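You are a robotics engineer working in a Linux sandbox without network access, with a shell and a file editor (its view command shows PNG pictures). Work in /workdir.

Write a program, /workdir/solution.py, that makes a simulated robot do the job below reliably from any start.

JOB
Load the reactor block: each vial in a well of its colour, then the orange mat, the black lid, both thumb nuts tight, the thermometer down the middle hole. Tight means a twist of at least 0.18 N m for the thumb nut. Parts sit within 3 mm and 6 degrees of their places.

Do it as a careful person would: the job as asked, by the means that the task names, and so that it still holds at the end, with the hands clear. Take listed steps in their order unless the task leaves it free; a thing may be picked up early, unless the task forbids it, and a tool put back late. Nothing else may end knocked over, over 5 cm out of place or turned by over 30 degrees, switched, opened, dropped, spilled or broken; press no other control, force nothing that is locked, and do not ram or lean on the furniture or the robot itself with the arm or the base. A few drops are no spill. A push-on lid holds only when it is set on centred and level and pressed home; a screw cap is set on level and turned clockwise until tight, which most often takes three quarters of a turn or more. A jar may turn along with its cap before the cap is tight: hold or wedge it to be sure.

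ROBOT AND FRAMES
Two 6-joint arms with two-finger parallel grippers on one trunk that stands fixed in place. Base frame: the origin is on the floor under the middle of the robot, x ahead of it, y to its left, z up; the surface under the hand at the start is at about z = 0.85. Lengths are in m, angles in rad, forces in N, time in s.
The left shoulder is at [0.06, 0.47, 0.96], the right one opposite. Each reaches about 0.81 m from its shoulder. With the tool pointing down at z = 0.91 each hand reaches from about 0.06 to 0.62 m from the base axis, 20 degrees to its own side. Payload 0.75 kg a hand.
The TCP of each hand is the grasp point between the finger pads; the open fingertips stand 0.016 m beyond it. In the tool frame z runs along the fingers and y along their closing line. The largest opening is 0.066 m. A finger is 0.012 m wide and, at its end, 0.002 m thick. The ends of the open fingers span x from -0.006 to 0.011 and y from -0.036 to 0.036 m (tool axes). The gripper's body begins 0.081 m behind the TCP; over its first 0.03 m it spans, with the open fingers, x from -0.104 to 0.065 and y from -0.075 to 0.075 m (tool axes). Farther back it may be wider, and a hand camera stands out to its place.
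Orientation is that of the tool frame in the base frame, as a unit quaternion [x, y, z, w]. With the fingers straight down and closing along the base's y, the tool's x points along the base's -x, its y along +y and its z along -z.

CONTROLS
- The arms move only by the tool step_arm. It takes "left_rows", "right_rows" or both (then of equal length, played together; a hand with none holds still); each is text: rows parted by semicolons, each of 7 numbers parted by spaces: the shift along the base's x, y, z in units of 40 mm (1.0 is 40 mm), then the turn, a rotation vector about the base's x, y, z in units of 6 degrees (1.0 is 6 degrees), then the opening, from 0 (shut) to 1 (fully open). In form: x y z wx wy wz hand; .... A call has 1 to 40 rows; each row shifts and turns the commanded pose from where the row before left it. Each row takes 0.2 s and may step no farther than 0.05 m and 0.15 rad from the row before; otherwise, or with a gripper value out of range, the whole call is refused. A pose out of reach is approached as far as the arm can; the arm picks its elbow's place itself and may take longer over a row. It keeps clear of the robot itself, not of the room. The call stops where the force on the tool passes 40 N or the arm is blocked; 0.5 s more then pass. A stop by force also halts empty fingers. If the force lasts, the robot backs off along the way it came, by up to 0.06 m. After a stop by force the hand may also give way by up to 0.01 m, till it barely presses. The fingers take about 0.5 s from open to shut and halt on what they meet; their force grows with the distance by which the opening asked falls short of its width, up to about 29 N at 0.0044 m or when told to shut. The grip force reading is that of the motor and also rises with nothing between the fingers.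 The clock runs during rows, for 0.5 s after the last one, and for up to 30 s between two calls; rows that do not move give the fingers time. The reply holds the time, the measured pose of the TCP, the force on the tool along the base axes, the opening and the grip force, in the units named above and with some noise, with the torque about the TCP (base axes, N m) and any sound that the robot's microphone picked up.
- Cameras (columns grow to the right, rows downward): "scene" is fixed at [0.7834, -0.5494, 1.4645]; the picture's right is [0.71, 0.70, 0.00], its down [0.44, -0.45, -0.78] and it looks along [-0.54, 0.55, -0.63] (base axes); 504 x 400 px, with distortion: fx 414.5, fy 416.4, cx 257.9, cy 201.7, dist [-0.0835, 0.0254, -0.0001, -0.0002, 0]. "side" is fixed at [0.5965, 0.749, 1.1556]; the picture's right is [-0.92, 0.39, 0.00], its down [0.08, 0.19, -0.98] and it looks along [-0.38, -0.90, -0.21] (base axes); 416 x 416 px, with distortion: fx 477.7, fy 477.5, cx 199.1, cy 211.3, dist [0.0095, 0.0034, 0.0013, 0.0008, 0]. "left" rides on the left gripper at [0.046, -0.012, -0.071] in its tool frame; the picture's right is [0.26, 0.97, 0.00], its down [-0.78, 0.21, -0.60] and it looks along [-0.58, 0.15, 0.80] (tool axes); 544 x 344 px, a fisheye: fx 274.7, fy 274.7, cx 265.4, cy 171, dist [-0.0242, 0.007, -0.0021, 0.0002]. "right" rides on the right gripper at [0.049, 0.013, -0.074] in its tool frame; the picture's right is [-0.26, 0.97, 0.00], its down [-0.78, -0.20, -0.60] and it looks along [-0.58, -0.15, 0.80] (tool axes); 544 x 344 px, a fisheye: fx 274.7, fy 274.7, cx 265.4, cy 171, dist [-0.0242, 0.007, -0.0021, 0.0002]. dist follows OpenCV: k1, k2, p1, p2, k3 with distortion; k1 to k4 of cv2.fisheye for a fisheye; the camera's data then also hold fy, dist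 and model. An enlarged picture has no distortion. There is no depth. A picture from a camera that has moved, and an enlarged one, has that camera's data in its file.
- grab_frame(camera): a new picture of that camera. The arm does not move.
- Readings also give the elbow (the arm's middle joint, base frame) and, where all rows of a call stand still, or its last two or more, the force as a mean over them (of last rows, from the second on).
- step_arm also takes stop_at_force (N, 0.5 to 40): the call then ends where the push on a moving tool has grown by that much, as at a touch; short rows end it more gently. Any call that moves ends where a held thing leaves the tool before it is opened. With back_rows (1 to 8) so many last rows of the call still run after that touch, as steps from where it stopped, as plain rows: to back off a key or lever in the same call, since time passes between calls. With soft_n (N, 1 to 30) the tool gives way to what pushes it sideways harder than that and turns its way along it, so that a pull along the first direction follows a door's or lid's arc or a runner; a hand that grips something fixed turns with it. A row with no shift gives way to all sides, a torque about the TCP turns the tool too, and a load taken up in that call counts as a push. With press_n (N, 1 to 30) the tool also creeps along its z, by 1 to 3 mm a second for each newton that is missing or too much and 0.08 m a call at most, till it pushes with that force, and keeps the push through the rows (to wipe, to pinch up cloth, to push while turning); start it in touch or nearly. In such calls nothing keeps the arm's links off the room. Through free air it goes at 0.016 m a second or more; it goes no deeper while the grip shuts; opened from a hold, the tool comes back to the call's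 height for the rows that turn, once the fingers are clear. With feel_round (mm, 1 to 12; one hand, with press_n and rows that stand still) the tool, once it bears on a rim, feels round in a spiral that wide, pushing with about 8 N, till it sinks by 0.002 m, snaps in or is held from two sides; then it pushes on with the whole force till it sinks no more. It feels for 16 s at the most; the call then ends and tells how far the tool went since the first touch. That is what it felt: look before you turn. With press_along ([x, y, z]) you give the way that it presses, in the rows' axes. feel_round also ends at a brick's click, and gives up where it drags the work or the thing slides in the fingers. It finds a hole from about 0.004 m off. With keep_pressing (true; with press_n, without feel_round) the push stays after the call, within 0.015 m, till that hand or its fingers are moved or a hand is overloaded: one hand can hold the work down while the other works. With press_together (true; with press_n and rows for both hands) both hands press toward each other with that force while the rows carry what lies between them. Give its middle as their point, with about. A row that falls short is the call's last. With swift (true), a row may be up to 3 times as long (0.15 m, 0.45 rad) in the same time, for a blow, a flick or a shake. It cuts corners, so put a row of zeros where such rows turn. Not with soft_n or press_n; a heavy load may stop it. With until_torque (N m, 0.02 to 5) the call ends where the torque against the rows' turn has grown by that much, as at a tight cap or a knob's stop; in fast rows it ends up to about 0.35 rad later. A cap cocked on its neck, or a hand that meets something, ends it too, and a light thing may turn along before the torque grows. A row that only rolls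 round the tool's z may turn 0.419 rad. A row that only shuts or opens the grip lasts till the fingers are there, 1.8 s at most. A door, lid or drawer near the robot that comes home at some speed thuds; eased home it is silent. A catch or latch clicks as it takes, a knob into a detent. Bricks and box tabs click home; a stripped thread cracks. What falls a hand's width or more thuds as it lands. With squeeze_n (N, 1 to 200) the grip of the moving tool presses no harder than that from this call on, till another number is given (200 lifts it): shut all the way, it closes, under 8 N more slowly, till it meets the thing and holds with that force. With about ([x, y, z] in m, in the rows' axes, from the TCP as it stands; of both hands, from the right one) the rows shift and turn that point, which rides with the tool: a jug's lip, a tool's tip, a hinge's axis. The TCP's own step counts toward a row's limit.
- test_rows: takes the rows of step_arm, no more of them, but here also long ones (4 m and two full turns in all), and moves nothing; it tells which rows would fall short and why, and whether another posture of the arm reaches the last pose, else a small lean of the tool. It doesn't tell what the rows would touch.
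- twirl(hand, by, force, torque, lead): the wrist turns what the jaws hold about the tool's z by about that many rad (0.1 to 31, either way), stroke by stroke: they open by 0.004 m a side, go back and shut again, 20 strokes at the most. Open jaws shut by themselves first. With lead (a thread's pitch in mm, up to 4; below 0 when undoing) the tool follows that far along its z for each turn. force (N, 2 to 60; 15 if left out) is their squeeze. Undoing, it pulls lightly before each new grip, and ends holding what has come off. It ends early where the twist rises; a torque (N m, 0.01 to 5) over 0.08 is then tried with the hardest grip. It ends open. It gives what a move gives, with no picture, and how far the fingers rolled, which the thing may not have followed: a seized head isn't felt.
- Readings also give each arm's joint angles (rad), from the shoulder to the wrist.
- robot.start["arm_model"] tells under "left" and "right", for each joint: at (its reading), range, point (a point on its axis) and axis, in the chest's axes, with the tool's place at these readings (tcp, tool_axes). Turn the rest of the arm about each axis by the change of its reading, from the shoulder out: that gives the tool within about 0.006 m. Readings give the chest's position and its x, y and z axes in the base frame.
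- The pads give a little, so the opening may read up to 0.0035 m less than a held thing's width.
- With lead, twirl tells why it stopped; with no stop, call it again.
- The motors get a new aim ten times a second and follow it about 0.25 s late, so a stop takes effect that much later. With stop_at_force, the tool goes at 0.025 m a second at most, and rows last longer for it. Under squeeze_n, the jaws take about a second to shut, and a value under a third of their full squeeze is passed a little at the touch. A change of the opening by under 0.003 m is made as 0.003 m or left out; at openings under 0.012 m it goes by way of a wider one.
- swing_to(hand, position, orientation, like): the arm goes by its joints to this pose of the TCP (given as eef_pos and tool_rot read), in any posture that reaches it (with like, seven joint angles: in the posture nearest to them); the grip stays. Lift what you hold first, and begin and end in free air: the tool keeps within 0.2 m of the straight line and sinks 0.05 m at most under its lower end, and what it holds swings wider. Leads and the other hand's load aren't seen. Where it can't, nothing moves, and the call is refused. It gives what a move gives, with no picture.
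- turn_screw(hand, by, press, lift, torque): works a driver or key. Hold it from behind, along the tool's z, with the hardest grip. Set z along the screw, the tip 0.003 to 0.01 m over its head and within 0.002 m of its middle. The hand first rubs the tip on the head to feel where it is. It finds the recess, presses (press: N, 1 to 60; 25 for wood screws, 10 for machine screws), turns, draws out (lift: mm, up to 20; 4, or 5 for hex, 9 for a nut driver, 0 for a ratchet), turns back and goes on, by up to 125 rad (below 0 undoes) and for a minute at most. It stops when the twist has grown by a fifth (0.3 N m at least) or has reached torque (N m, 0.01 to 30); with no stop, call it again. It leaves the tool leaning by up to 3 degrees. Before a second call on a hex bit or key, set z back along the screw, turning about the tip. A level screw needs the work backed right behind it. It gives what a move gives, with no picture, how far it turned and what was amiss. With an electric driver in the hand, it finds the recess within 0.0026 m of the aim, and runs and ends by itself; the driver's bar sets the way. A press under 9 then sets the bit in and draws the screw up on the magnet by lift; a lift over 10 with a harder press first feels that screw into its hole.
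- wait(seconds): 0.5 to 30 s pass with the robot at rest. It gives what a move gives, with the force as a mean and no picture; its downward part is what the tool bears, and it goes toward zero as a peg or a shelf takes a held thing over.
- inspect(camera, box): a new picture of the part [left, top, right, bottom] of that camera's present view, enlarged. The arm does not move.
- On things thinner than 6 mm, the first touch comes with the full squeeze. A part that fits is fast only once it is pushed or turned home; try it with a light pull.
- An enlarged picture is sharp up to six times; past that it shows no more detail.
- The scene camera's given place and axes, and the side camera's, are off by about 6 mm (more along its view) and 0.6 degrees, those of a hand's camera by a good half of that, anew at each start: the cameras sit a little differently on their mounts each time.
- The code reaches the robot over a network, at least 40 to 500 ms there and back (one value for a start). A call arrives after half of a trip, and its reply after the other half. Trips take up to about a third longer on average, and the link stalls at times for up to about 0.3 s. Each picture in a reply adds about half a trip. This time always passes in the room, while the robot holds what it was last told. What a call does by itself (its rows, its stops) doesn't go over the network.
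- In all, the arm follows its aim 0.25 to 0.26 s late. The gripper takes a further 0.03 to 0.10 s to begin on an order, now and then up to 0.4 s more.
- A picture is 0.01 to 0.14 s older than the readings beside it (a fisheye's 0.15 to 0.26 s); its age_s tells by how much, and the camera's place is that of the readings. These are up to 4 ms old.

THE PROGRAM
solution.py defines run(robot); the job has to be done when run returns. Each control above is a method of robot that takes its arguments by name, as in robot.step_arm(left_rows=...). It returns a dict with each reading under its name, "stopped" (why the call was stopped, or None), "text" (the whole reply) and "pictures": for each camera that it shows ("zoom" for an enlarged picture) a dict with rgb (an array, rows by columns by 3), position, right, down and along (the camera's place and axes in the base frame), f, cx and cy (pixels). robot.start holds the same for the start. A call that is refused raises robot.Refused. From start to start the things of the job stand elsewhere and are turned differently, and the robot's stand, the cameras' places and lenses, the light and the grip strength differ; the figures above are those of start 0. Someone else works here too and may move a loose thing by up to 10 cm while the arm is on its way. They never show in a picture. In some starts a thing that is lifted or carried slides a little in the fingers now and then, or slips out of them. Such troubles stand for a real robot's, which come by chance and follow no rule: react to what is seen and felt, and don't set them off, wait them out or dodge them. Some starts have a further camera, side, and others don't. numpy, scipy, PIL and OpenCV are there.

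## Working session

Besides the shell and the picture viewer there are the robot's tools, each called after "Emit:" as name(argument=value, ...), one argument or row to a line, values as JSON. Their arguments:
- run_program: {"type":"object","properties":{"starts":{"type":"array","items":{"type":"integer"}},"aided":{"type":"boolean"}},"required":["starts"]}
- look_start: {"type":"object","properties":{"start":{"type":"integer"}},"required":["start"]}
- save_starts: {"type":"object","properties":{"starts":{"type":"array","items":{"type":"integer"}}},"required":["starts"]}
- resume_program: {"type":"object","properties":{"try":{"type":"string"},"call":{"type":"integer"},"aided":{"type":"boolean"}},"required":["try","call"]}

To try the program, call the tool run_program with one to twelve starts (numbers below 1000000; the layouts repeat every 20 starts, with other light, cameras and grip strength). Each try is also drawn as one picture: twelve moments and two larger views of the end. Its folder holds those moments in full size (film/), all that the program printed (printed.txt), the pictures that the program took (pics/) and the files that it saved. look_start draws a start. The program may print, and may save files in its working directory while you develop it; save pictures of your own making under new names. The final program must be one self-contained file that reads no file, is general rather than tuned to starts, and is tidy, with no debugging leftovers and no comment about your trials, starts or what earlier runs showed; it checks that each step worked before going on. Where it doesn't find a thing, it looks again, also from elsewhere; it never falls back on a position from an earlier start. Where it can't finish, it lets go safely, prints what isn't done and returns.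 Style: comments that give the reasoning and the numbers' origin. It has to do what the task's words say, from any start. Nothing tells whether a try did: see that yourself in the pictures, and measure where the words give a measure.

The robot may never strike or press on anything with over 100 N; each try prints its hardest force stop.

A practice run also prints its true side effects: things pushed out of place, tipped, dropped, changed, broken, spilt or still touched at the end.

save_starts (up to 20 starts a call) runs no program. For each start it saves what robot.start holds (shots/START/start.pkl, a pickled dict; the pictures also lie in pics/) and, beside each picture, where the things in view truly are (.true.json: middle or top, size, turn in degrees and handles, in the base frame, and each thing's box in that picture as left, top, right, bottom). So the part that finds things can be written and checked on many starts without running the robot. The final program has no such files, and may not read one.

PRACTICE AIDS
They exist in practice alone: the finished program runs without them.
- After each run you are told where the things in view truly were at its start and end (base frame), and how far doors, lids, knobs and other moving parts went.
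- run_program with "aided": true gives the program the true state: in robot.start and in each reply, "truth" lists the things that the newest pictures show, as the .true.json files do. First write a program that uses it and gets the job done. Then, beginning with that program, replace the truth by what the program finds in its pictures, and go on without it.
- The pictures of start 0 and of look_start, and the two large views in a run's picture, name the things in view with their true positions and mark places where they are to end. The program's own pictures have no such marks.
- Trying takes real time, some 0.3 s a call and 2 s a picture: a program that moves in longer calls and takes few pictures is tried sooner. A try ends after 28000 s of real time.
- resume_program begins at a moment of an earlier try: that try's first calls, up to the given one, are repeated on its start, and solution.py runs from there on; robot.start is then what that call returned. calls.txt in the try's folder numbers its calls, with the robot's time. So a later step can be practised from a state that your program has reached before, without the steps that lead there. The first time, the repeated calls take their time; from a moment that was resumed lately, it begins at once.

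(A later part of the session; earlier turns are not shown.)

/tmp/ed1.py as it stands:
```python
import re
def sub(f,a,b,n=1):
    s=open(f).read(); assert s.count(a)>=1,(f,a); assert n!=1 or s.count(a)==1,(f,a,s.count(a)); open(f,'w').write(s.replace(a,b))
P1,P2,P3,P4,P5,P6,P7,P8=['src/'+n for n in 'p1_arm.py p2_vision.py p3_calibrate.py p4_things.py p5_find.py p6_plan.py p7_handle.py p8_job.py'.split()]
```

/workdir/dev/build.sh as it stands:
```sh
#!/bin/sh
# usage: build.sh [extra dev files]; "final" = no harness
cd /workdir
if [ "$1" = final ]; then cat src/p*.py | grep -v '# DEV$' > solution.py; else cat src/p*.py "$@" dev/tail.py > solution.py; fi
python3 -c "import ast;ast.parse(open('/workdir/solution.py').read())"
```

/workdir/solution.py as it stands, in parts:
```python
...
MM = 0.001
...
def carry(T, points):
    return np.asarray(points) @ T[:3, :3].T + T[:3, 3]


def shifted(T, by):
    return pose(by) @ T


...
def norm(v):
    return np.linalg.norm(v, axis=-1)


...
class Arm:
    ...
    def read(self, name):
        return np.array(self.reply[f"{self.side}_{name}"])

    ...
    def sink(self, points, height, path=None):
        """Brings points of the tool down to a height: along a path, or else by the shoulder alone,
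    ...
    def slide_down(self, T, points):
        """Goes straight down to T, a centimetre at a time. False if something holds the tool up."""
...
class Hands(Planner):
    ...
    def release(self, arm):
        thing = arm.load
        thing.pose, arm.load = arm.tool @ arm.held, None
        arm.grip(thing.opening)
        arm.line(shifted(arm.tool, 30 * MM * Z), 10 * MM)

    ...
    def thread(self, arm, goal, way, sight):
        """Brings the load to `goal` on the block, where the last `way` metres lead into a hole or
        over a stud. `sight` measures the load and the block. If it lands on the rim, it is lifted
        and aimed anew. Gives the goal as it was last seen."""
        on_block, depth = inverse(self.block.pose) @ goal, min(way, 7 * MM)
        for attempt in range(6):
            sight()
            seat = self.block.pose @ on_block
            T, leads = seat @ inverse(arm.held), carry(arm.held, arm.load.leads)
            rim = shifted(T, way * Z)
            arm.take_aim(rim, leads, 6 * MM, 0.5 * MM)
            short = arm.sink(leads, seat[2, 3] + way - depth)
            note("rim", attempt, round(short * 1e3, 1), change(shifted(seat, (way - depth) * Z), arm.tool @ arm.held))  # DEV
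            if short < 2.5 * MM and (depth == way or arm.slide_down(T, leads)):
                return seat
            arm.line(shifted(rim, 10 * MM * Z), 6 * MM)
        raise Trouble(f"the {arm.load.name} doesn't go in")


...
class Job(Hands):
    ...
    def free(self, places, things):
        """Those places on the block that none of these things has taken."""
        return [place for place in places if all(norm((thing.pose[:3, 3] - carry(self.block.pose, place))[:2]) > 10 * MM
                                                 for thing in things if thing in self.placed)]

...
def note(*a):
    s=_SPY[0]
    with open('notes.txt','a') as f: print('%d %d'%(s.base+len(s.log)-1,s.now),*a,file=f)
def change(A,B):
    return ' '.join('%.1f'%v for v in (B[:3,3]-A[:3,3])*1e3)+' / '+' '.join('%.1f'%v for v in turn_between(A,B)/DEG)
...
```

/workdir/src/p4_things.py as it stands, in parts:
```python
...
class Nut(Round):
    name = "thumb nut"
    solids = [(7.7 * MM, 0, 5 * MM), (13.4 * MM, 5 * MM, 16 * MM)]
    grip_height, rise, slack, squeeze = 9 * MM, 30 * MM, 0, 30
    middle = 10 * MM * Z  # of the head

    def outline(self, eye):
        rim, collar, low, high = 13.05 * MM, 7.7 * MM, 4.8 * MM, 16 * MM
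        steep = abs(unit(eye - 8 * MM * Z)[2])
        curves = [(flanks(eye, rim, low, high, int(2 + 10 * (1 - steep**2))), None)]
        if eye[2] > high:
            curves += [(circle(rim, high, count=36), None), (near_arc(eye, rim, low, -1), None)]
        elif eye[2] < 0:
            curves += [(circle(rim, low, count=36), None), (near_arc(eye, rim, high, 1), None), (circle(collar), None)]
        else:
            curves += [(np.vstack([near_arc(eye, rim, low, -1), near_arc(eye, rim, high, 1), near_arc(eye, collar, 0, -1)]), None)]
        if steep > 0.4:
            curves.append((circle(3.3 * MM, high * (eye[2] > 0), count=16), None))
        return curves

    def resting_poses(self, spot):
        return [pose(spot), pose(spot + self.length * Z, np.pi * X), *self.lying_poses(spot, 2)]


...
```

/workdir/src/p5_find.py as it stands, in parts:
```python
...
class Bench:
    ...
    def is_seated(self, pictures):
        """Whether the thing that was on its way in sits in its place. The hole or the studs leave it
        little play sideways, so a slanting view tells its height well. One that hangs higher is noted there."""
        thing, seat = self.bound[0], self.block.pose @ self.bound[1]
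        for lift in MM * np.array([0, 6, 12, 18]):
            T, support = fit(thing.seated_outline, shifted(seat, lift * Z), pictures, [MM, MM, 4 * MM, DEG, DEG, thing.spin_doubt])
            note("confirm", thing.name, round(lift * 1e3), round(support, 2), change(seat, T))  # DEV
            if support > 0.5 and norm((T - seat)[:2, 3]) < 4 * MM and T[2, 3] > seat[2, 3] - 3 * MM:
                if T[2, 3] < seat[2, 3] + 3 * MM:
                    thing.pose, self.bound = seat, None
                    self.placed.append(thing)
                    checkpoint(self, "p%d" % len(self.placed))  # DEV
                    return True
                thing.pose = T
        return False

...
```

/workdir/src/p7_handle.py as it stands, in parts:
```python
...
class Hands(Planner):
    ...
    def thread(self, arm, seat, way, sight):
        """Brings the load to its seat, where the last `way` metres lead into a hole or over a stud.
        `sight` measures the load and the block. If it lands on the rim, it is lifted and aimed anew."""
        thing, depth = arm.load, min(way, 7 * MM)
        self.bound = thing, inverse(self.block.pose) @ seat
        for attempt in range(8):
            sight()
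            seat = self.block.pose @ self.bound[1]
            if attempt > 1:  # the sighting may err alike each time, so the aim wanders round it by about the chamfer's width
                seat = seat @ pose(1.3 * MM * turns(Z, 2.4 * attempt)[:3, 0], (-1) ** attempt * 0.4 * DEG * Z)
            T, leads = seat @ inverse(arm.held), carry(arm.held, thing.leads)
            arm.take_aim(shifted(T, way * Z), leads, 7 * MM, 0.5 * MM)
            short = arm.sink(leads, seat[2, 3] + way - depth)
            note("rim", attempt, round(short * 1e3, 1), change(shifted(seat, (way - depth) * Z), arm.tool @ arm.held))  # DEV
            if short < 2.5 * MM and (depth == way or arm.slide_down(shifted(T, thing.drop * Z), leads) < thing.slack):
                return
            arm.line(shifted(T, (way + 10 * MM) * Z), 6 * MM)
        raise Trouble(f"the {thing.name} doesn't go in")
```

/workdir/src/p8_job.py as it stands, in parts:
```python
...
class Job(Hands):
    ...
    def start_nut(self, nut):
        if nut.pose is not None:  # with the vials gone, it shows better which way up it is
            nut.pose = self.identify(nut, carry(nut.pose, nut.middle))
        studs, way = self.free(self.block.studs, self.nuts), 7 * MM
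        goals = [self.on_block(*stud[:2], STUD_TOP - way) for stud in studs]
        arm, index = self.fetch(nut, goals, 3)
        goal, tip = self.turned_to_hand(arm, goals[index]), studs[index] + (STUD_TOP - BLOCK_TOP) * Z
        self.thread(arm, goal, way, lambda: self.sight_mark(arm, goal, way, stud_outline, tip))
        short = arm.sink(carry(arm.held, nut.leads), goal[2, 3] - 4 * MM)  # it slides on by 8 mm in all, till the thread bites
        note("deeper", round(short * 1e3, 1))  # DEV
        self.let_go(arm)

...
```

View /workdir/v/a.png

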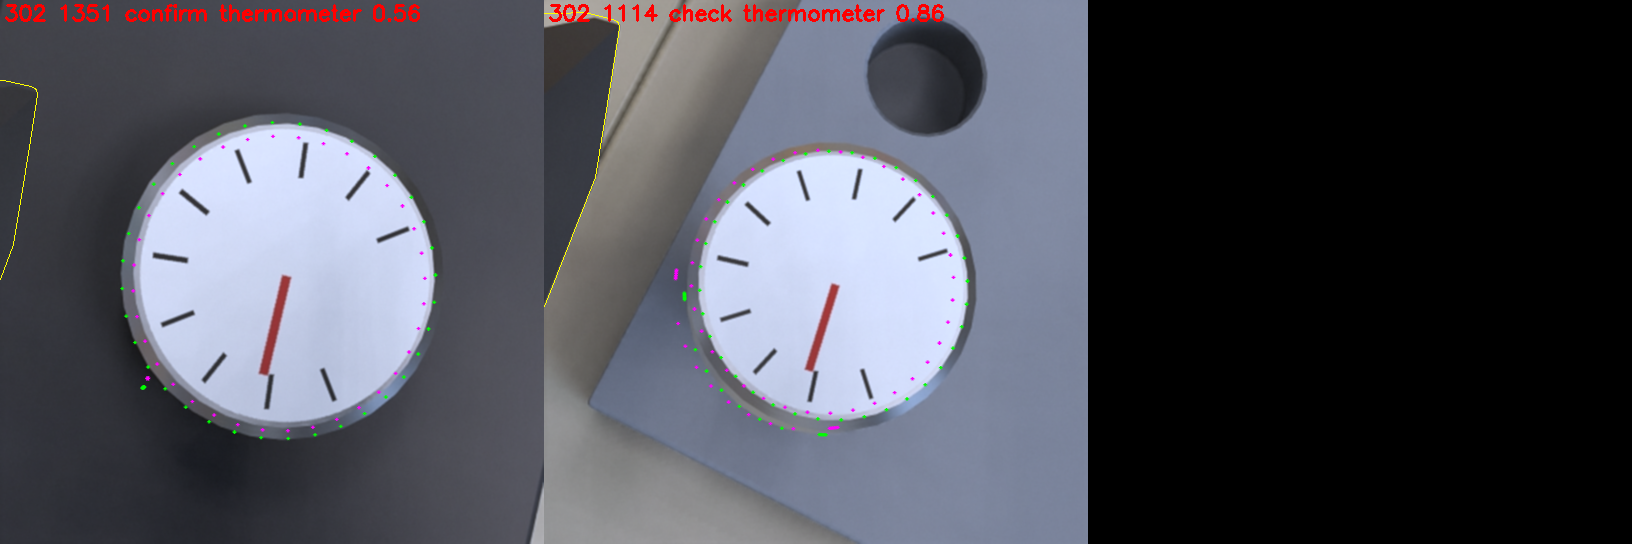

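```bash
cd /workdir && cat > /tmp/e.py <<'EOF'
exec(open('/tmp/ed1.py').read())
sub(P8,'''        short = arm.sink(carry(arm.held, nut.leads), goal[2, 3] - 4 * MM)  # it slides on by 8 mm in all, till the thread bites
        note("deeper", round(short * 1e3, 1))  # DEV
''','')
sub(P8,"self.free(self.block.studs, self.nuts), 7 * MM","self.free(self.block.studs, self.nuts), 8.5 * MM  # it slides on that far, till the thread bites")
sub(P4,'''    grip_height, rise, slack, squeeze = 9 * MM, 30 * MM, 0, 30
''','''    grip_height, rise, slack, squeeze = 9 * MM, 30 * MM, 7 * MM, 30
    drop = -2 * MM  # it is pressed lightly onto the thread
''')
sub(P7,'''        thing, depth = arm.load, min(way, 7 * MM)
''','''        thing = arm.load
''')
sub(P7,'''            short = arm.sink(leads, seat[2, 3] + way - depth)
            note("rim", attempt, round(short * 1e3, 1), change(shifted(seat, (way - depth) * Z), arm.tool @ arm.held))  # DEV
            if short < 2.5 * MM and (depth == way or arm.slide_down(shifted(T, thing.drop * Z), leads) < thing.slack):
''','''            short = arm.sink(leads, seat[2, 3] + way - 7 * MM)
            note("rim", attempt, round(short * 1e3, 1), change(shifted(seat, (way - 7 * MM) * Z), arm.tool @ arm.held))  # DEV
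            if short < 3 * MM and arm.slide_down(shifted(T, thing.drop * Z), leads) < thing.slack:
''')
sub(P5,"if support > 0.5 and norm((T - seat)[:2, 3]) < 4 * MM and T[2, 3] > seat[2, 3] - 3 * MM:","if support > 0.45 and norm((T - seat)[:2, 3]) < 4 * MM and T[2, 3] > seat[2, 3] - 4 * MM:")
EOF
python3 /tmp/e.py; (echo 2 13 | OMP_NUM_THREADS=1 xargs -P2 -n1 python3 dev/dry.py | cut -c1-300 | grep -v "^route\|^shown"); dev/build.sh; python3 -m pyflakes solution.py 2>/dev/null | head
```

```text
2 t 1502 grips 20 max lean 40 strokes 12 {'stroke right 22 '}   shown ['0.77', '0.59', '1.0', '1.0', '1.0'] left  13.9 2.6 7.3 lean [40, 40]
mark 0.9 0.0 0.0 0.0 / 0.0 0.0 0.0 view [-22. -13.  28.]
mark 0.9 0.0 0.0 0.0 / 0.0 0.0 0.0 view [-22. -12.  28.]
PRINT A thumb nut holds a twist of 0.44 N m.
PRINT A thumb nut holds a twist of 0.44 N m.
mark 0.9 0.0 0.0 0.0 / 0.0 0.0 0.0 view [-25.  -0.  75.]
PRINT The reactor block is loaded.
13 t 1483 grips 20 max lean 50 strokes 11 {'stroke left 22 0', 'stroke right 23 '}   shown ['0.87', '0.59', '1.0', '1.0', '1.0'] left  9.1 1.4 3.7 lean [30, 30]
mark 0.9 0.0 0.0 0.0 / 0.0 0.0 0.0 view [22. 13. 28.]
mark 0.9 0.0 0.0 0.0 / 0.0 0.0 0.0 view [22. 13. 28.]
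PRINT A thumb nut holds a twist of 0.44 N m.
PRINT A thumb nut holds a twist of 0.44 N m.
mark 0.9 0.0 0.0 0.0 / 0.0 0.0 0.0 view [-25.   0.  75.]
PRINT The reactor block is loaded.
```

Emit:
run_program(
  starts=[414,415,410,411,408,403,400,406,417,418,404,407],
)

```text
start 414: the program ran to its end; ended at 2389 s after 1159 calls; force stops 0; side effects: none; picture: runs/024_start414/film.png
truly, at the start (base frame, m): reactor block middle [0.438, -0.212, 0.891], turned -85.0 degrees; red vial middle [0.462, 0.078, 0.873], turned 158.0 degrees; yellow vial middle [0.325, 0.155, 0.872], turned 164.0 degrees; green vial middle [0.44, 0.12, 0.872], turned -121.0 degrees; blue vial middle [0.292, -0.02, 0.872], turned -146.0 degrees; purple vial middle [0.404, 0.096, 0.872], turned 90.0 degrees; blue vial middle [0.47, -0.08, 0.872], turned 125.0 degrees; purple vial middle [0.393, -0.079, 0.872], turned -115.0 degrees; red vial middle [0.488, 0.159, 0.872], turned -176.0 degrees; yellow vial middle [0.289, 0.021, 0.872], turned 62.0 degrees; green vial middle [0.511, 0.097, 0.872], turned -48.0 degrees; seal mat middle [0.531, -0.211, 0.862], turned -91.0 degrees; reactor lid middle [0.323, -0.211, 0.865], turned -95.0 degrees; thermometer middle [0.519, 0.047, 0.904], turned -90.0 degrees; thumb nut middle [0.338, 0.004, 0.876], turned 22.0 degrees; thumb nut middle [0.318, -0.065, 0.858], turned 30.0 degrees
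truly, at the end (base frame, m): reactor block middle [0.436, -0.213, 0.891], turned -84.0 degrees; red vial middle [0.451, -0.211, 0.88], turned 31.0 degrees; yellow vial middle [0.418, -0.184, 0.88], turned 71.0 degrees; green vial middle [0.457, -0.271, 0.88], turned 164.0 degrees; blue vial middle [0.424, -0.244, 0.88], turned -51.0 degrees; purple vial middle [0.427, -0.274, 0.88], turned -77.0 degrees; blue vial middle [0.444, -0.151, 0.88], turned 157.0 degrees; purple vial middle [0.448, -0.181, 0.88], turned -17.0 degrees; red vial middle [0.415, -0.155, 0.88], turned 77.0 degrees; yellow vial middle [0.454, -0.241, 0.88], turned 162.0 degrees; green vial middle [0.421, -0.214, 0.88], turned -114.0 degrees; seal mat middle [0.436, -0.213, 0.905], turned -84.0 degrees; reactor lid middle [0.435, -0.213, 0.913], turned -84.0 degrees; thermometer middle [0.436, -0.213, 0.896], turned 171.0 degrees; thumb nut middle [0.445, -0.301, 0.926], turned 110.0 degrees; thumb nut middle [0.426, -0.124, 0.926], turned -56.0 degrees
A thumb nut holds a twist of 0.30 N m.
A thumb nut holds a twist of 0.35 N m.
The reactor block is loaded.

start 415: the program ran to its end; ended at 2081 s after 1130 calls; force stops 0; side effects: none; picture: runs/024_start415/film.png
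truly, at the start (base frame, m): reactor block middle [0.397, -0.138, 0.891], turned -84.0 degrees; red vial middle [0.372, 0.246, 0.872], turned 180.0 degrees; yellow vial middle [0.443, 0.25, 0.872], turned 75.0 degrees; green vial middle [0.42, 0.215, 0.872], turned 178.0 degrees; blue vial middle [0.247, 0.224, 0.872], turned -31.0 degrees; purple vial middle [0.471, 0.214, 0.872], turned 65.0 degrees; blue vial middle [0.313, 0.007, 0.872], turned -167.0 degrees; purple vial middle [0.317, 0.198, 0.872], turned 142.0 degrees; red vial middle [0.248, 0.075, 0.872], turned -78.0 degrees; yellow vial middle [0.375, 0.201, 0.872], turned 99.0 degrees; green vial middle [0.25, -0.011, 0.872], turned -2.0 degrees; seal mat middle [0.497, -0.202, 0.862], turned -96.0 degrees; reactor lid middle [0.286, -0.203, 0.865], turned -105.0 degrees; thermometer middle [0.469, 0.147, 0.904], turned -90.0 degrees; thumb nut middle [0.356, 0.099, 0.876], turned -176.0 degrees; thumb nut middle [0.411, 0.005, 0.858], turned 126.0 degrees
truly, at the end (base frame, m): reactor block middle [0.391, -0.14, 0.891], turned -82.0 degrees; red vial middle [0.369, -0.083, 0.88], turned -129.0 degrees; yellow vial middle [0.41, -0.168, 0.88], turned 127.0 degrees; green vial middle [0.376, -0.142, 0.88], turned 6.0 degrees; blue vial middle [0.398, -0.079, 0.88], turned -40.0 degrees; purple vial middle [0.384, -0.202, 0.88], turned 75.0 degrees; blue vial middle [0.38, -0.172, 0.88], turned -68.0 degrees; purple vial middle [0.402, -0.109, 0.88], turned 90.0 degrees; red vial middle [0.406, -0.139, 0.88], turned 152.0 degrees; yellow vial middle [0.372, -0.113, 0.88], turned -162.0 degrees; green vial middle [0.414, -0.198, 0.88], turned -168.0 degrees; seal mat middle [0.391, -0.14, 0.905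], turned -83.0 degrees; reactor lid middle [0.391, -0.141, 0.913], turned -83.0 degrees; thermometer middle [0.391, -0.14, 0.896], turned -82.0 degrees; thumb nut middle [0.403, -0.229, 0.926], turned -77.0 degrees; thumb nut middle [0.379, -0.052, 0.926], turned 7.0 degrees
A thumb nut holds a twist of 0.36 N m.
A thumb nut holds a twist of 0.47 N m.
A thumb nut holds a twist of 0.48 N m.
A thumb nut holds a twist of 0.31 N m.
A thumb nut holds a twist of 0.40 N m.
The reactor block is loaded.

start 410: the program ran to its end; ended at 1902 s after 1004 calls; force stops 0; side effects: none; picture: runs/024_start410/film.png
truly, at the start (base frame, m): reactor block middle [0.42, -0.212, 0.891], turned -92.0 degrees; red vial middle [0.435, -0.037, 0.876], turned -90.0 degrees; yellow vial middle [0.466, 0.147, 0.872], turned -141.0 degrees; green vial middle [0.308, -0.024, 0.872], turned 94.0 degrees; blue vial middle [0.289, -0.075, 0.872], turned 101.0 degrees; purple vial middle [0.317, 0.078, 0.872], turned 64.0 degrees; blue vial middle [0.338, 0.127, 0.872], turned -93.0 degrees; purple vial middle [0.427, 0.1, 0.872], turned -132.0 degrees; red vial middle [0.368, -0.07, 0.872], turned 166.0 degrees; yellow vial middle [0.377, 0.111, 0.872], turned 134.0 degrees; green vial middle [0.413, -0.071, 0.872], turned 51.0 degrees; seal mat middle [0.555, -0.212, 0.862], turned -86.0 degrees; reactor lid middle [0.332, -0.216, 0.865], turned -96.0 degrees; thermometer middle [0.519, 0.047, 0.904], turned -90.0 degrees; thumb nut middle [0.306, 0.038, 0.858], turned 89.0 degrees; thumb nut middle [0.528, -0.005, 0.876], turned -155.0 degrees
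truly, at the end (base frame, m): reactor block middle [0.418, -0.213, 0.891], turned -89.0 degrees; red vial middle [0.402, -0.153, 0.88], turned -83.0 degrees; yellow vial middle [0.403, -0.182, 0.88], turned 100.0 degrees; green vial middle [0.403, -0.213, 0.88], turned -69.0 degrees; blue vial middle [0.432, -0.152, 0.88], turned -170.0 degrees; purple vial middle [0.432, -0.182, 0.88], turned -85.0 degrees; blue vial middle [0.404, -0.243, 0.88], turned 68.0 degrees; purple vial middle [0.405, -0.273, 0.88], turned 114.0 degrees; red vial middle [0.433, -0.212, 0.88], turned -100.0 degrees; yellow vial middle [0.434, -0.242, 0.88], turned -36.0 degrees; green vial middle [0.435, -0.272, 0.88], turned -99.0 degrees; seal mat middle [0.418, -0.212, 0.905], turned -88.0 degrees; reactor lid middle [0.418, -0.212, 0.913], turned -88.0 degrees; thermometer middle [0.418, -0.213, 0.896], turned 167.0 degrees; thumb nut middle [0.416, -0.124, 0.926], turned 49.0 degrees; thumb nut middle [0.42, -0.301, 0.926], turned -64.0 degrees
A thumb nut holds a twist of 0.32 N m.
A thumb nut holds a twist of 0.30 N m.
A thumb nut holds a twist of 0.31 N m.
A thumb nut holds a twist of 0.34 N m.
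The reactor block is loaded.

start 411: the program ran to its end; ended at 2226 s after 1061 calls; force stops 0; side effects: none; picture: runs/024_start411/film.png
truly, at the start (base frame, m): reactor block middle [0.388, -0.235, 0.891], turned -94.0 degrees; red vial middle [0.376, 0.156, 0.872], turned -175.0 degrees; yellow vial middle [0.317, -0.092, 0.872], turned 31.0 degrees; green vial middle [0.418, 0.134, 0.872], turned 32.0 degrees; blue vial middle [0.255, -0.072, 0.872], turned -101.0 degrees; purple vial middle [0.276, 0.128, 0.872], turned 60.0 degrees; blue vial middle [0.468, 0.132, 0.872], turned -60.0 degrees; purple vial middle [0.241, 0.05, 0.872], turned -150.0 degrees; red vial middle [0.317, 0.162, 0.872], turned 27.0 degrees; yellow vial middle [0.319, 0.115, 0.872], turned 23.0 degrees; green vial middle [0.382, 0.122, 0.872], turned -27.0 degrees; seal mat middle [0.498, -0.254, 0.862], turned -95.0 degrees; reactor lid middle [0.287, -0.317, 0.865], turned -79.0 degrees; thermometer middle [0.469, 0.047, 0.904], turned -90.0 degrees; thumb nut middle [0.341, 0.021, 0.876], turned -146.0 degrees; thumb nut middle [0.255, -0.009, 0.858], turned -78.0 degrees
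truly, at the end (base frame, m): reactor block middle [0.386, -0.237, 0.891], turned -92.0 degrees; red vial middle [0.372, -0.177, 0.88], turned -58.0 degrees; yellow vial middle [0.399, -0.268, 0.88], turned 113.0 degrees; green vial middle [0.37, -0.237, 0.88], turned -173.0 degrees; blue vial middle [0.402, -0.178, 0.88], turned -13.0 degrees; purple vial middle [0.369, -0.297, 0.88], turned -50.0 degrees; blue vial middle [0.37, -0.267, 0.88], turned 148.0 degrees; purple vial middle [0.401, -0.207, 0.88], turned 6.0 degrees; red vial middle [0.401, -0.238, 0.88], turned -126.0 degrees; yellow vial middle [0.371, -0.207, 0.88], turned -69.0 degrees; green vial middle [0.399, -0.298, 0.88], turned 121.0 degrees; seal mat middle [0.386, -0.237, 0.905], turned -92.0 degrees; reactor lid middle [0.386, -0.238, 0.913], turned -92.0 degrees; thermometer middle [0.385, -0.237, 0.896], turned -2.0 degrees; thumb nut middle [0.383, -0.326, 0.926], turned -70.0 degrees; thumb nut middle [0.388, -0.148, 0.926], turned -55.0 degrees
A thumb nut holds a twist of 0.30 N m.
A thumb nut holds a twist of 0.30 N m.
A thumb nut holds a twist of 0.32 N m.
A thumb nut holds a twist of 0.30 N m.
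The reactor block is loaded.

start 408: the program ran to its end; ended at 1725 s after 1026 calls; force stops 0; side effects: none; picture: runs/024_start408/film.png
truly, at the start (base frame, m): reactor block middle [0.382, -0.164, 0.891], turned -89.0 degrees; red vial middle [0.36, 0.156, 0.872], turned 152.0 degrees; yellow vial middle [0.441, -0.079, 0.872], turned 128.0 degrees; green vial middle [0.412, 0.173, 0.872], turned 83.0 degrees; blue vial middle [0.302, 0.148, 0.872], turned 173.0 degrees; purple vial middle [0.419, 0.241, 0.872], turned -124.0 degrees; blue vial middle [0.248, 0.022, 0.872], turned 122.0 degrees; purple vial middle [0.246, -0.027, 0.872], turned -73.0 degrees; red vial middle [0.419, -0.034, 0.872], turned 23.0 degrees; yellow vial middle [0.324, 0.214, 0.872], turned 28.0 degrees; green vial middle [0.458, 0.187, 0.872], turned -121.0 degrees; seal mat middle [0.496, -0.228, 0.862], turned -90.0 degrees; reactor lid middle [0.265, -0.16, 0.865], turned -95.0 degrees; thermometer middle [0.469, 0.097, 0.904], turned -90.0 degrees; thumb nut middle [0.297, -0.042, 0.858], turned -26.0 degrees; thumb nut middle [0.372, 0.057, 0.876], turned -132.0 degrees
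truly, at the end (base frame, m): reactor block middle [0.377, -0.167, 0.891], turned -89.0 degrees; red vial middle [0.361, -0.107, 0.88], turned 57.0 degrees; yellow vial middle [0.392, -0.196, 0.88], turned -141.0 degrees; green vial middle [0.392, -0.226, 0.88], turned -48.0 degrees; blue vial middle [0.362, -0.197, 0.88], turned 9.0 degrees; purple vial middle [0.363, -0.227, 0.88], turned 147.0 degrees; blue vial middle [0.391, -0.106, 0.88], turned -71.0 degrees; purple vial middle [0.391, -0.136, 0.88], turned 163.0 degrees; red vial middle [0.392, -0.166, 0.88], turned -112.0 degrees; yellow vial middle [0.361, -0.137, 0.88], turned 132.0 degrees; green vial middle [0.362, -0.167, 0.88], turned 89.0 degrees; seal mat middle [0.377, -0.167, 0.905], turned -89.0 degrees; reactor lid middle [0.377, -0.167, 0.913], turned -89.0 degrees; thermometer middle [0.376, -0.167, 0.896], turned 167.0 degrees; thumb nut middle [0.376, -0.078, 0.926], turned 32.0 degrees; thumb nut middle [0.378, -0.256, 0.926], turned -39.0 degrees
A thumb nut holds a twist of 0.29 N m.
A thumb nut holds a twist of 0.29 N m.
A thumb nut holds a twist of 0.34 N m.
The reactor block is loaded.

start 403: the program ran to its end; ended at 7728 s after 4246 calls; force stops 0; side effects: none; picture: runs/024_start403/film.png
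truly, at the start (base frame, m): reactor block middle [0.378, -0.171, 0.891], turned -90.0 degrees; red vial middle [0.479, 0.148, 0.872], turned 160.0 degrees; yellow vial middle [0.379, 0.237, 0.872], turned 109.0 degrees; green vial middle [0.412, -0.034, 0.872], turned -28.0 degrees; blue vial middle [0.259, 0.048, 0.872], turned 127.0 degrees; purple vial middle [0.391, 0.193, 0.872], turned 156.0 degrees; blue vial middle [0.427, 0.055, 0.876], turned 163.0 degrees; purple vial middle [0.353, -0.042, 0.872], turned -80.0 degrees; red vial middle [0.468, -0.041, 0.872], turned 171.0 degrees; yellow vial middle [0.386, 0.154, 0.872], turned 3.0 degrees; green vial middle [0.441, 0.146, 0.872], turned -24.0 degrees; seal mat middle [0.473, -0.173, 0.862], turned -96.0 degrees; reactor lid middle [0.278, -0.155, 0.865], turned -92.0 degrees; thermometer middle [0.469, 0.097, 0.904], turned -90.0 degrees; thumb nut middle [0.269, 0.151, 0.858], turned 95.0 degrees; thumb nut middle [0.325, 0.158, 0.858], turned -33.0 degrees
truly, at the end (base frame, m): reactor block middle [0.378, -0.171, 0.891], turned -90.0 degrees; red vial middle [0.362, -0.111, 0.88], turned 98.0 degrees; yellow vial middle [0.363, -0.141, 0.88], turned -81.0 degrees; green vial middle [0.393, -0.231, 0.88], turned -162.0 degrees; blue vial middle [0.393, -0.111, 0.88], turned 158.0 degrees; purple vial middle [0.391, 0.193, 0.872], turned 156.0 degrees; blue vial middle [0.366, 0.03, 0.89], turned 161.0 degrees; purple vial middle [0.393, -0.141, 0.88], turned 26.0 degrees; red vial middle [0.393, -0.17, 0.88], turned 35.0 degrees; yellow vial middle [0.393, -0.201, 0.88], turned 124.0 degrees; green vial middle [0.363, -0.171, 0.88], turned 86.0 degrees; seal mat middle [0.473, -0.173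, 0.862], turned -96.0 degrees; reactor lid middle [0.278, -0.155, 0.865], turned -92.0 degrees; thermometer middle [0.469, 0.097, 0.904], turned -90.0 degrees; thumb nut middle [0.269, 0.151, 0.858], turned 95.0 degrees; thumb nut middle [0.325, 0.158, 0.858], turned -33.0 degrees
Looking again: the blue vial is nowhere to be seen.
Looking again: the blue vial has shifted in the fingers.
Looking again: the blue vial is nowhere to be seen.
Looking again: the blue vial is nowhere to be seen.
Looking again: the blue vial is nowhere to be seen.
Looking again: the blue vial is nowhere to be seen.
Looking again: the blue vial is nowhere to be seen.
Looking again: the blue vial is nowhere to be seen.
Looking again: the blue vial is nowhere to be seen.
Looking again: the blue vial is nowhere to be seen.
Gave up: the blue vial is nowhere to be seen. Not done: the vials, the mat, the lid, putting on the thumb nuts, tightening them, the thermometer.

start 400: the program ran to its end; ended at 3099 s after 1604 calls; force stops 0; side effects: none; picture: runs/024_start400/film.png
truly, at the start (base frame, m): reactor block middle [0.391, -0.184, 0.891], turned -84.0 degrees; red vial middle [0.433, -0.032, 0.872], turned 105.0 degrees; yellow vial middle [0.329, 0.196, 0.872], turned 158.0 degrees; green vial middle [0.268, -0.027, 0.872], turned -74.0 degrees; blue vial middle [0.259, 0.208, 0.872], turned 115.0 degrees; purple vial middle [0.349, -0.034, 0.872], turned -95.0 degrees; blue vial middle [0.301, 0.055, 0.876], turned 138.0 degrees; purple vial middle [0.247, 0.04, 0.872], turned 89.0 degrees; red vial middle [0.283, 0.161, 0.872], turned -157.0 degrees; yellow vial middle [0.258, 0.119, 0.872], turned 40.0 degrees; green vial middle [0.477, 0.232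, 0.872], turned 76.0 degrees; seal mat middle [0.504, -0.164, 0.862], turned -85.0 degrees; reactor lid middle [0.275, -0.179, 0.865], turned -80.0 degrees; thermometer middle [0.469, 0.097, 0.904], turned -90.0 degrees; thumb nut middle [0.354, 0.098, 0.876], turned -144.0 degrees; thumb nut middle [0.356, 0.148, 0.858], turned 16.0 degrees
truly, at the end (base frame, m): reactor block middle [0.341, -0.191, 0.891], turned -66.0 degrees; red vial middle [0.355, -0.184, 0.88], turned -17.0 degrees; yellow vial middle [0.315, -0.169, 0.88], turned -77.0 degrees; green vial middle [0.38, -0.239, 0.88], turned 118.0 degrees; blue vial middle [0.34, -0.224, 0.88], turned 65.0 degrees; purple vial middle [0.342, -0.157, 0.88], turned 19.0 degrees; blue vial middle [0.33, -0.13, 0.88], turned 29.0 degrees; purple vial middle [0.352, -0.251, 0.88], turned -18.0 degrees; red vial middle [0.303, -0.142, 0.88], turned 122.0 degrees; yellow vial middle [0.367, -0.212, 0.88], turned -115.0 degrees; green vial middle [0.328, -0.197, 0.88], turned 133.0 degrees; seal mat middle [0.341, -0.19, 0.905], turned -66.0 degrees; reactor lid middle [0.341, -0.191, 0.913], turned -66.0 degrees; thermometer middle [0.469, 0.097, 0.904], turned -90.0 degrees; thumb nut middle [0.378, -0.272, 0.926], turned 145.0 degrees; thumb nut middle [0.305, -0.109, 0.926], turned -15.0 degrees
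A thumb nut holds a twist of 0.35 N m.
A thumb nut holds a twist of 0.33 N m.
A thumb nut holds a twist of 0.32 N m.
A thumb nut holds a twist of 0.32 N m.
Looking again: the right arm stopped: stopped in row 2 (right hand): the held thing left the tool; the commanded pose is now the measured one.
A thumb nut holds a twist of 0.34 N m.
A thumb nut holds a twist of 0.32 N m.
Looking again: the right arm stopped: stopped in row 2 (right hand): the held thing left the tool; the commanded pose is now the measured one.
Looking again: the right arm stopped: stopped in row 2 (right hand): the held thing left the tool; the commanded pose is now the measured one.
A thumb nut holds a twist of 0.32 N m.
A thumb nut holds a twist of 0.37 N m.
A thumb nut holds a twist of 0.37 N m.
A thumb nut holds a twist of 0.40 N m.
A thumb nut holds a twist of 0.40 N m.
Gave up: the thumb nut isn't on its stud. Not done: tightening them, the thermometer.

start 406: the program ran to its end; ended at 1996 s after 978 calls; force stops 0; side effects: none; picture: runs/024_start406/film.png
truly, at the start (base frame, m): reactor block middle [0.366, -0.036, 0.891], turned -87.0 degrees; red vial middle [0.465, 0.091, 0.872], turned -174.0 degrees; yellow vial middle [0.297, 0.31, 0.872], turned -36.0 degrees; green vial middle [0.388, 0.109, 0.872], turned 31.0 degrees; blue vial middle [0.342, 0.113, 0.872], turned -160.0 degrees; purple vial middle [0.423, 0.12, 0.872], turned 77.0 degrees; blue vial middle [0.463, 0.301, 0.872], turned 2.0 degrees; purple vial middle [0.247, 0.297, 0.872], turned 72.0 degrees; red vial middle [0.253, 0.167, 0.872], turned 50.0 degrees; yellow vial middle [0.249, 0.213, 0.872], turned 82.0 degrees; green vial middle [0.408, 0.323, 0.872], turned 31.0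 degrees; seal mat middle [0.486, -0.043, 0.862], turned -74.0 degrees; reactor lid middle [0.26, -0.017, 0.865], turned -91.0 degrees; thermometer middle [0.469, 0.247, 0.904], turned -90.0 degrees; thumb nut middle [0.264, 0.117, 0.858], turned 21.0 degrees; thumb nut middle [0.352, 0.312, 0.858], turned 144.0 degrees
truly, at the end (base frame, m): reactor block middle [0.365, -0.036, 0.891], turned -86.0 degrees; red vial middle [0.347, 0.023, 0.88], turned 145.0 degrees; yellow vial middle [0.382, -0.065, 0.88], turned 148.0 degrees; green vial middle [0.35, -0.037, 0.88], turned 140.0 degrees; blue vial middle [0.376, 0.025, 0.88], turned 69.0 degrees; purple vial middle [0.378, -0.005, 0.88], turned 131.0 degrees; blue vial middle [0.352, -0.067, 0.88], turned 21.0 degrees; purple vial middle [0.353, -0.097, 0.88], turned -137.0 degrees; red vial middle [0.38, -0.035, 0.88], turned 24.0 degrees; yellow vial middle [0.348, -0.006, 0.88], turned 71.0 degrees; green vial middle [0.384, -0.094, 0.88], turned 36.0 degrees; seal mat middle [0.365, -0.035, 0.905], turned -87.0 degrees; reactor lid middle [0.365, -0.036, 0.913], turned -86.0 degrees; thermometer middle [0.366, -0.036, 0.896], turned -12.0 degrees; thumb nut middle [0.359, 0.053, 0.926], turned -36.0 degrees; thumb nut middle [0.37, -0.125, 0.926], turned -160.0 degrees
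A thumb nut holds a twist of 0.30 N m.
A thumb nut holds a twist of 0.33 N m.
The reactor block is loaded.

start 417: the program ran to its end; ended at 1860 s after 1110 calls; force stops 0; side effects: none; picture: runs/024_start417/film.png
truly, at the start (base frame, m): reactor block middle [0.44, -0.01, 0.891], turned -90.0 degrees; red vial middle [0.35, 0.092, 0.872], turned 90.0 degrees; yellow vial middle [0.4, 0.375, 0.872], turned 58.0 degrees; green vial middle [0.52, 0.364, 0.872], turned -84.0 degrees; blue vial middle [0.438, 0.323, 0.872], turned -134.0 degrees; purple vial middle [0.387, 0.324, 0.872], turned -115.0 degrees; blue vial middle [0.393, 0.163, 0.876], turned -90.0 degrees; purple vial middle [0.469, 0.286, 0.872], turned -32.0 degrees; red vial middle [0.451, 0.121, 0.872], turned -61.0 degrees; yellow vial middle [0.299, 0.165, 0.872], turned -53.0 degrees; green vial middle [0.31, 0.096, 0.872], turned -145.0 degrees; seal mat middle [0.544, 0.001, 0.862], turned -91.0 degrees; reactor lid middle [0.331, -0.05, 0.865], turned -88.0 degrees; thermometer middle [0.519, 0.247, 0.904], turned -90.0 degrees; thumb nut middle [0.483, 0.094, 0.858], turned -44.0 degrees; thumb nut middle [0.35, 0.145, 0.876], turned 30.0 degrees
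truly, at the end (base frame, m): reactor block middle [0.434, -0.009, 0.891], turned -90.0 degrees; red vial middle [0.419, 0.05, 0.88], turned -175.0 degrees; yellow vial middle [0.45, -0.039, 0.88], turned 144.0 degrees; green vial middle [0.419, -0.01, 0.88], turned -141.0 degrees; blue vial middle [0.42, -0.04, 0.88], turned -34.0 degrees; purple vial middle [0.42, -0.07, 0.88], turned 22.0 degrees; blue vial middle [0.449, 0.051, 0.88], turned 155.0 degrees; purple vial middle [0.449, 0.021, 0.88], turned 20.0 degrees; red vial middle [0.449, -0.009, 0.88], turned -65.0 degrees; yellow vial middle [0.419, 0.02, 0.88], turned -98.0 degrees; green vial middle [0.45, -0.069, 0.88], turned -144.0 degrees; seal mat middle [0.434, -0.009, 0.905], turned -89.0 degrees; reactor lid middle [0.435, -0.01, 0.913], turned -89.0 degrees; thermometer middle [0.434, -0.009, 0.896], turned -58.0 degrees; thumb nut middle [0.435, -0.098, 0.926], turned -113.0 degrees; thumb nut middle [0.434, 0.08, 0.926], turned 77.0 degrees
A thumb nut holds a twist of 0.30 N m.
A thumb nut holds a twist of 0.46 N m.
A thumb nut holds a twist of 0.32 N m.
A thumb nut holds a twist of 0.45 N m.
The reactor block is loaded.

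start 418: the program ran to its end; ended at 6103 s after 3577 calls; force stops 0; side effects: none; picture: runs/024_start418/film.png
truly, at the start (base frame, m): reactor block middle [0.49, -0.11, 0.891], turned -90.0 degrees; red vial middle [0.46, 0.203, 0.872], turned -71.0 degrees; yellow vial middle [0.568, 0.192, 0.872], turned -96.0 degrees; green vial middle [0.422, 0.218, 0.872], turned 92.0 degrees; blue vial middle [0.425, 0.024, 0.872], turned -48.0 degrees; purple vial middle [0.347, 0.118, 0.872], turned -8.0 degrees; blue vial middle [0.508, 0.025, 0.872], turned 127.0 degrees; purple vial middle [0.41, 0.251, 0.872], turned -8.0 degrees; red vial middle [0.433, -0.016, 0.872], turned -157.0 degrees; yellow vial middle [0.355, 0.154, 0.872], turned 167.0 degrees; green vial middle [0.373, 0.215, 0.872], turned -45.0 degrees; seal mat middle [0.6, -0.185, 0.862], turned -101.0 degrees; reactor lid middle [0.38, -0.164, 0.865], turned -86.0 degrees; thermometer middle [0.569, 0.147, 0.904], turned -90.0 degrees; thumb nut middle [0.56, 0.011, 0.858], turned 46.0 degrees; thumb nut middle [0.361, 0.015, 0.858], turned -113.0 degrees
truly, at the end (base frame, m): reactor block middle [0.489, -0.11, 0.891], turned -90.0 degrees; red vial middle [0.474, -0.05, 0.88], turned 125.0 degrees; yellow vial middle [0.505, -0.14, 0.88], turned -124.0 degrees; green vial middle [0.505, -0.17, 0.88], turned -180.0 degrees; blue vial middle [0.475, -0.14, 0.88], turned -128.0 degrees; purple vial middle [0.475, -0.171, 0.88], turned 143.0 degrees; blue vial middle [0.504, -0.05, 0.88], turned 127.0 degrees; purple vial middle [0.504, -0.08, 0.88], turned -58.0 degrees; red vial middle [0.504, -0.11, 0.88], turned -172.0 degrees; yellow vial middle [0.475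, -0.08, 0.88], turned 18.0 degrees; green vial middle [0.373, 0.215, 0.872], turned -45.0 degrees; seal mat middle [0.6, -0.185, 0.862], turned -101.0 degrees; reactor lid middle [0.38, -0.164, 0.865], turned -86.0 degrees; thermometer middle [0.569, 0.147, 0.904], turned -90.0 degrees; thumb nut middle [0.56, 0.011, 0.858], turned 46.0 degrees; thumb nut middle [0.361, 0.015, 0.858], turned -113.0 degrees
Looking again: the green vial is nowhere to be seen.
Looking again: the green vial is nowhere to be seen.
Looking again: the green vial is nowhere to be seen.
Looking again: the green vial is nowhere to be seen.
Looking again: the green vial is nowhere to be seen.
Looking again: the green vial is nowhere to be seen.
Looking again: the green vial is nowhere to be seen.
Looking again: the green vial is nowhere to be seen.
Looking again: the green vial is nowhere to be seen.
Looking again: the green vial is nowhere to be seen.
Gave up: the green vial is nowhere to be seen. Not done: the vials, the mat, the lid, putting on the thumb nuts, tightening them, the thermometer.

start 404: the program ran to its end; ended at 2208 s after 1302 calls; force stops 0; side effects: none; picture: runs/024_start404/film.png
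truly, at the start (base frame, m): reactor block middle [0.453, -0.207, 0.891], turned -89.0 degrees; red vial middle [0.412, -0.047, 0.872], turned -109.0 degrees; yellow vial middle [0.374, 0.196, 0.872], turned 13.0 degrees; green vial middle [0.497, 0.151, 0.872], turned -88.0 degrees; blue vial middle [0.294, 0.12, 0.872], turned 134.0 degrees; purple vial middle [0.343, -0.074, 0.872], turned 32.0 degrees; blue vial middle [0.502, 0.187, 0.872], turned 76.0 degrees; purple vial middle [0.294, 0.194, 0.872], turned -145.0 degrees; red vial middle [0.464, 0.175, 0.872], turned -101.0 degrees; yellow vial middle [0.381, 0.154, 0.872], turned 60.0 degrees; green vial middle [0.311, 0.069, 0.872], turned -52.0 degrees; seal mat middle [0.539, -0.164, 0.862], turned -88.0 degrees; reactor lid middle [0.327, -0.245, 0.865], turned -84.0 degrees; thermometer middle [0.519, 0.097, 0.904], turned -90.0 degrees; thumb nut middle [0.531, -0.062, 0.873], turned -107.0 degrees; thumb nut middle [0.366, 0.102, 0.876], turned 70.0 degrees
truly, at the end (base frame, m): reactor block middle [0.451, -0.208, 0.891], turned -88.0 degrees; red vial middle [0.466, -0.207, 0.88], turned 131.0 degrees; yellow vial middle [0.436, -0.178, 0.88], turned 132.0 degrees; green vial middle [0.436, -0.208, 0.88], turned 68.0 degrees; blue vial middle [0.464, -0.147, 0.88], turned 154.0 degrees; purple vial middle [0.466, -0.177, 0.88], turned 148.0 degrees; blue vial middle [0.438, -0.238, 0.88], turned -63.0 degrees; purple vial middle [0.439, -0.268, 0.88], turned -22.0 degrees; red vial middle [0.434, -0.148, 0.88], turned 68.0 degrees; yellow vial middle [0.467, -0.237, 0.88], turned -134.0 degrees; green vial middle [0.469, -0.267, 0.88], turned 145.0 degrees; seal mat middle [0.451, -0.208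, 0.905], turned -88.0 degrees; reactor lid middle [0.451, -0.208, 0.913], turned -88.0 degrees; thermometer middle [0.45, -0.207, 0.918], turned -179.0 degrees; thumb nut middle [0.455, -0.297, 0.926], turned -13.0 degrees; thumb nut middle [0.448, -0.119, 0.926], turned 73.0 degrees
Looking again: a place is out of reach.
A thumb nut holds a twist of 0.31 N m.
A thumb nut holds a twist of 0.32 N m.
Looking again: the thermometer doesn't sit in its place.
The reactor block is loaded.

start 407: the program ran to its end; ended at 2199 s after 1253 calls; force stops 0; side effects: none; picture: runs/024_start407/film.png
truly, at the start (base frame, m): reactor block middle [0.43, -0.151, 0.891], turned -97.0 degrees; red vial middle [0.292, 0.219, 0.872], turned 163.0 degrees; yellow vial middle [0.378, 0.224, 0.872], turned 26.0 degrees; green vial middle [0.334, 0.214, 0.872], turned 122.0 degrees; blue vial middle [0.316, -0.016, 0.872], turned 66.0 degrees; purple vial middle [0.456, 0.25, 0.872], turned -44.0 degrees; blue vial middle [0.305, 0.064, 0.872], turned -102.0 degrees; purple vial middle [0.516, 0.008, 0.872], turned -38.0 degrees; red vial middle [0.317, 0.022, 0.872], turned 148.0 degrees; yellow vial middle [0.417, 0.011, 0.872], turned -75.0 degrees; green vial middle [0.477, 0.105, 0.876], turned -90.0 degrees; seal mat middle [0.547, -0.157, 0.862], turned -78.0 degrees; reactor lid middle [0.325, -0.157, 0.865], turned -93.0 degrees; thermometer middle [0.519, 0.147, 0.904], turned -90.0 degrees; thumb nut middle [0.43, 0.192, 0.858], turned 165.0 degrees; thumb nut middle [0.367, 0.15, 0.876], turned -20.0 degrees
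truly, at the end (base frame, m): reactor block middle [0.417, -0.151, 0.891], turned -90.0 degrees; red vial middle [0.401, -0.091, 0.88], turned 10.0 degrees; yellow vial middle [0.402, -0.121, 0.88], turned -109.0 degrees; green vial middle [0.432, -0.211, 0.88], turned 24.0 degrees; blue vial middle [0.402, -0.181, 0.88], turned 158.0 degrees; purple vial middle [0.432, -0.121, 0.88], turned -108.0 degrees; blue vial middle [0.431, -0.091, 0.88], turned -85.0 degrees; purple vial middle [0.402, -0.211, 0.88], turned -154.0 degrees; red vial middle [0.432, -0.151, 0.88], turned 163.0 degrees; yellow vial middle [0.432, -0.181, 0.88], turned 16.0 degrees; green vial middle [0.402, -0.151, 0.88], turned 152.0 degrees; seal mat middle [0.417, -0.151, 0.905], turned -89.0 degrees; reactor lid middle [0.417, -0.15, 0.913], turned -90.0 degrees; thermometer middle [0.417, -0.15, 0.896], turned -76.0 degrees; thumb nut middle [0.416, -0.062, 0.926], turned -113.0 degrees; thumb nut middle [0.418, -0.24, 0.926], turned 20.0 degrees
A thumb nut holds a twist of 0.32 N m.
A thumb nut holds a twist of 0.33 N m.
Looking again: the right arm stopped: stopped in row 2 (right hand): the held thing left the tool; the commanded pose is now the measured one.
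A thumb nut holds a twist of 0.30 N m.
A thumb nut holds a twist of 0.34 N m.
The reactor block is loaded.
```

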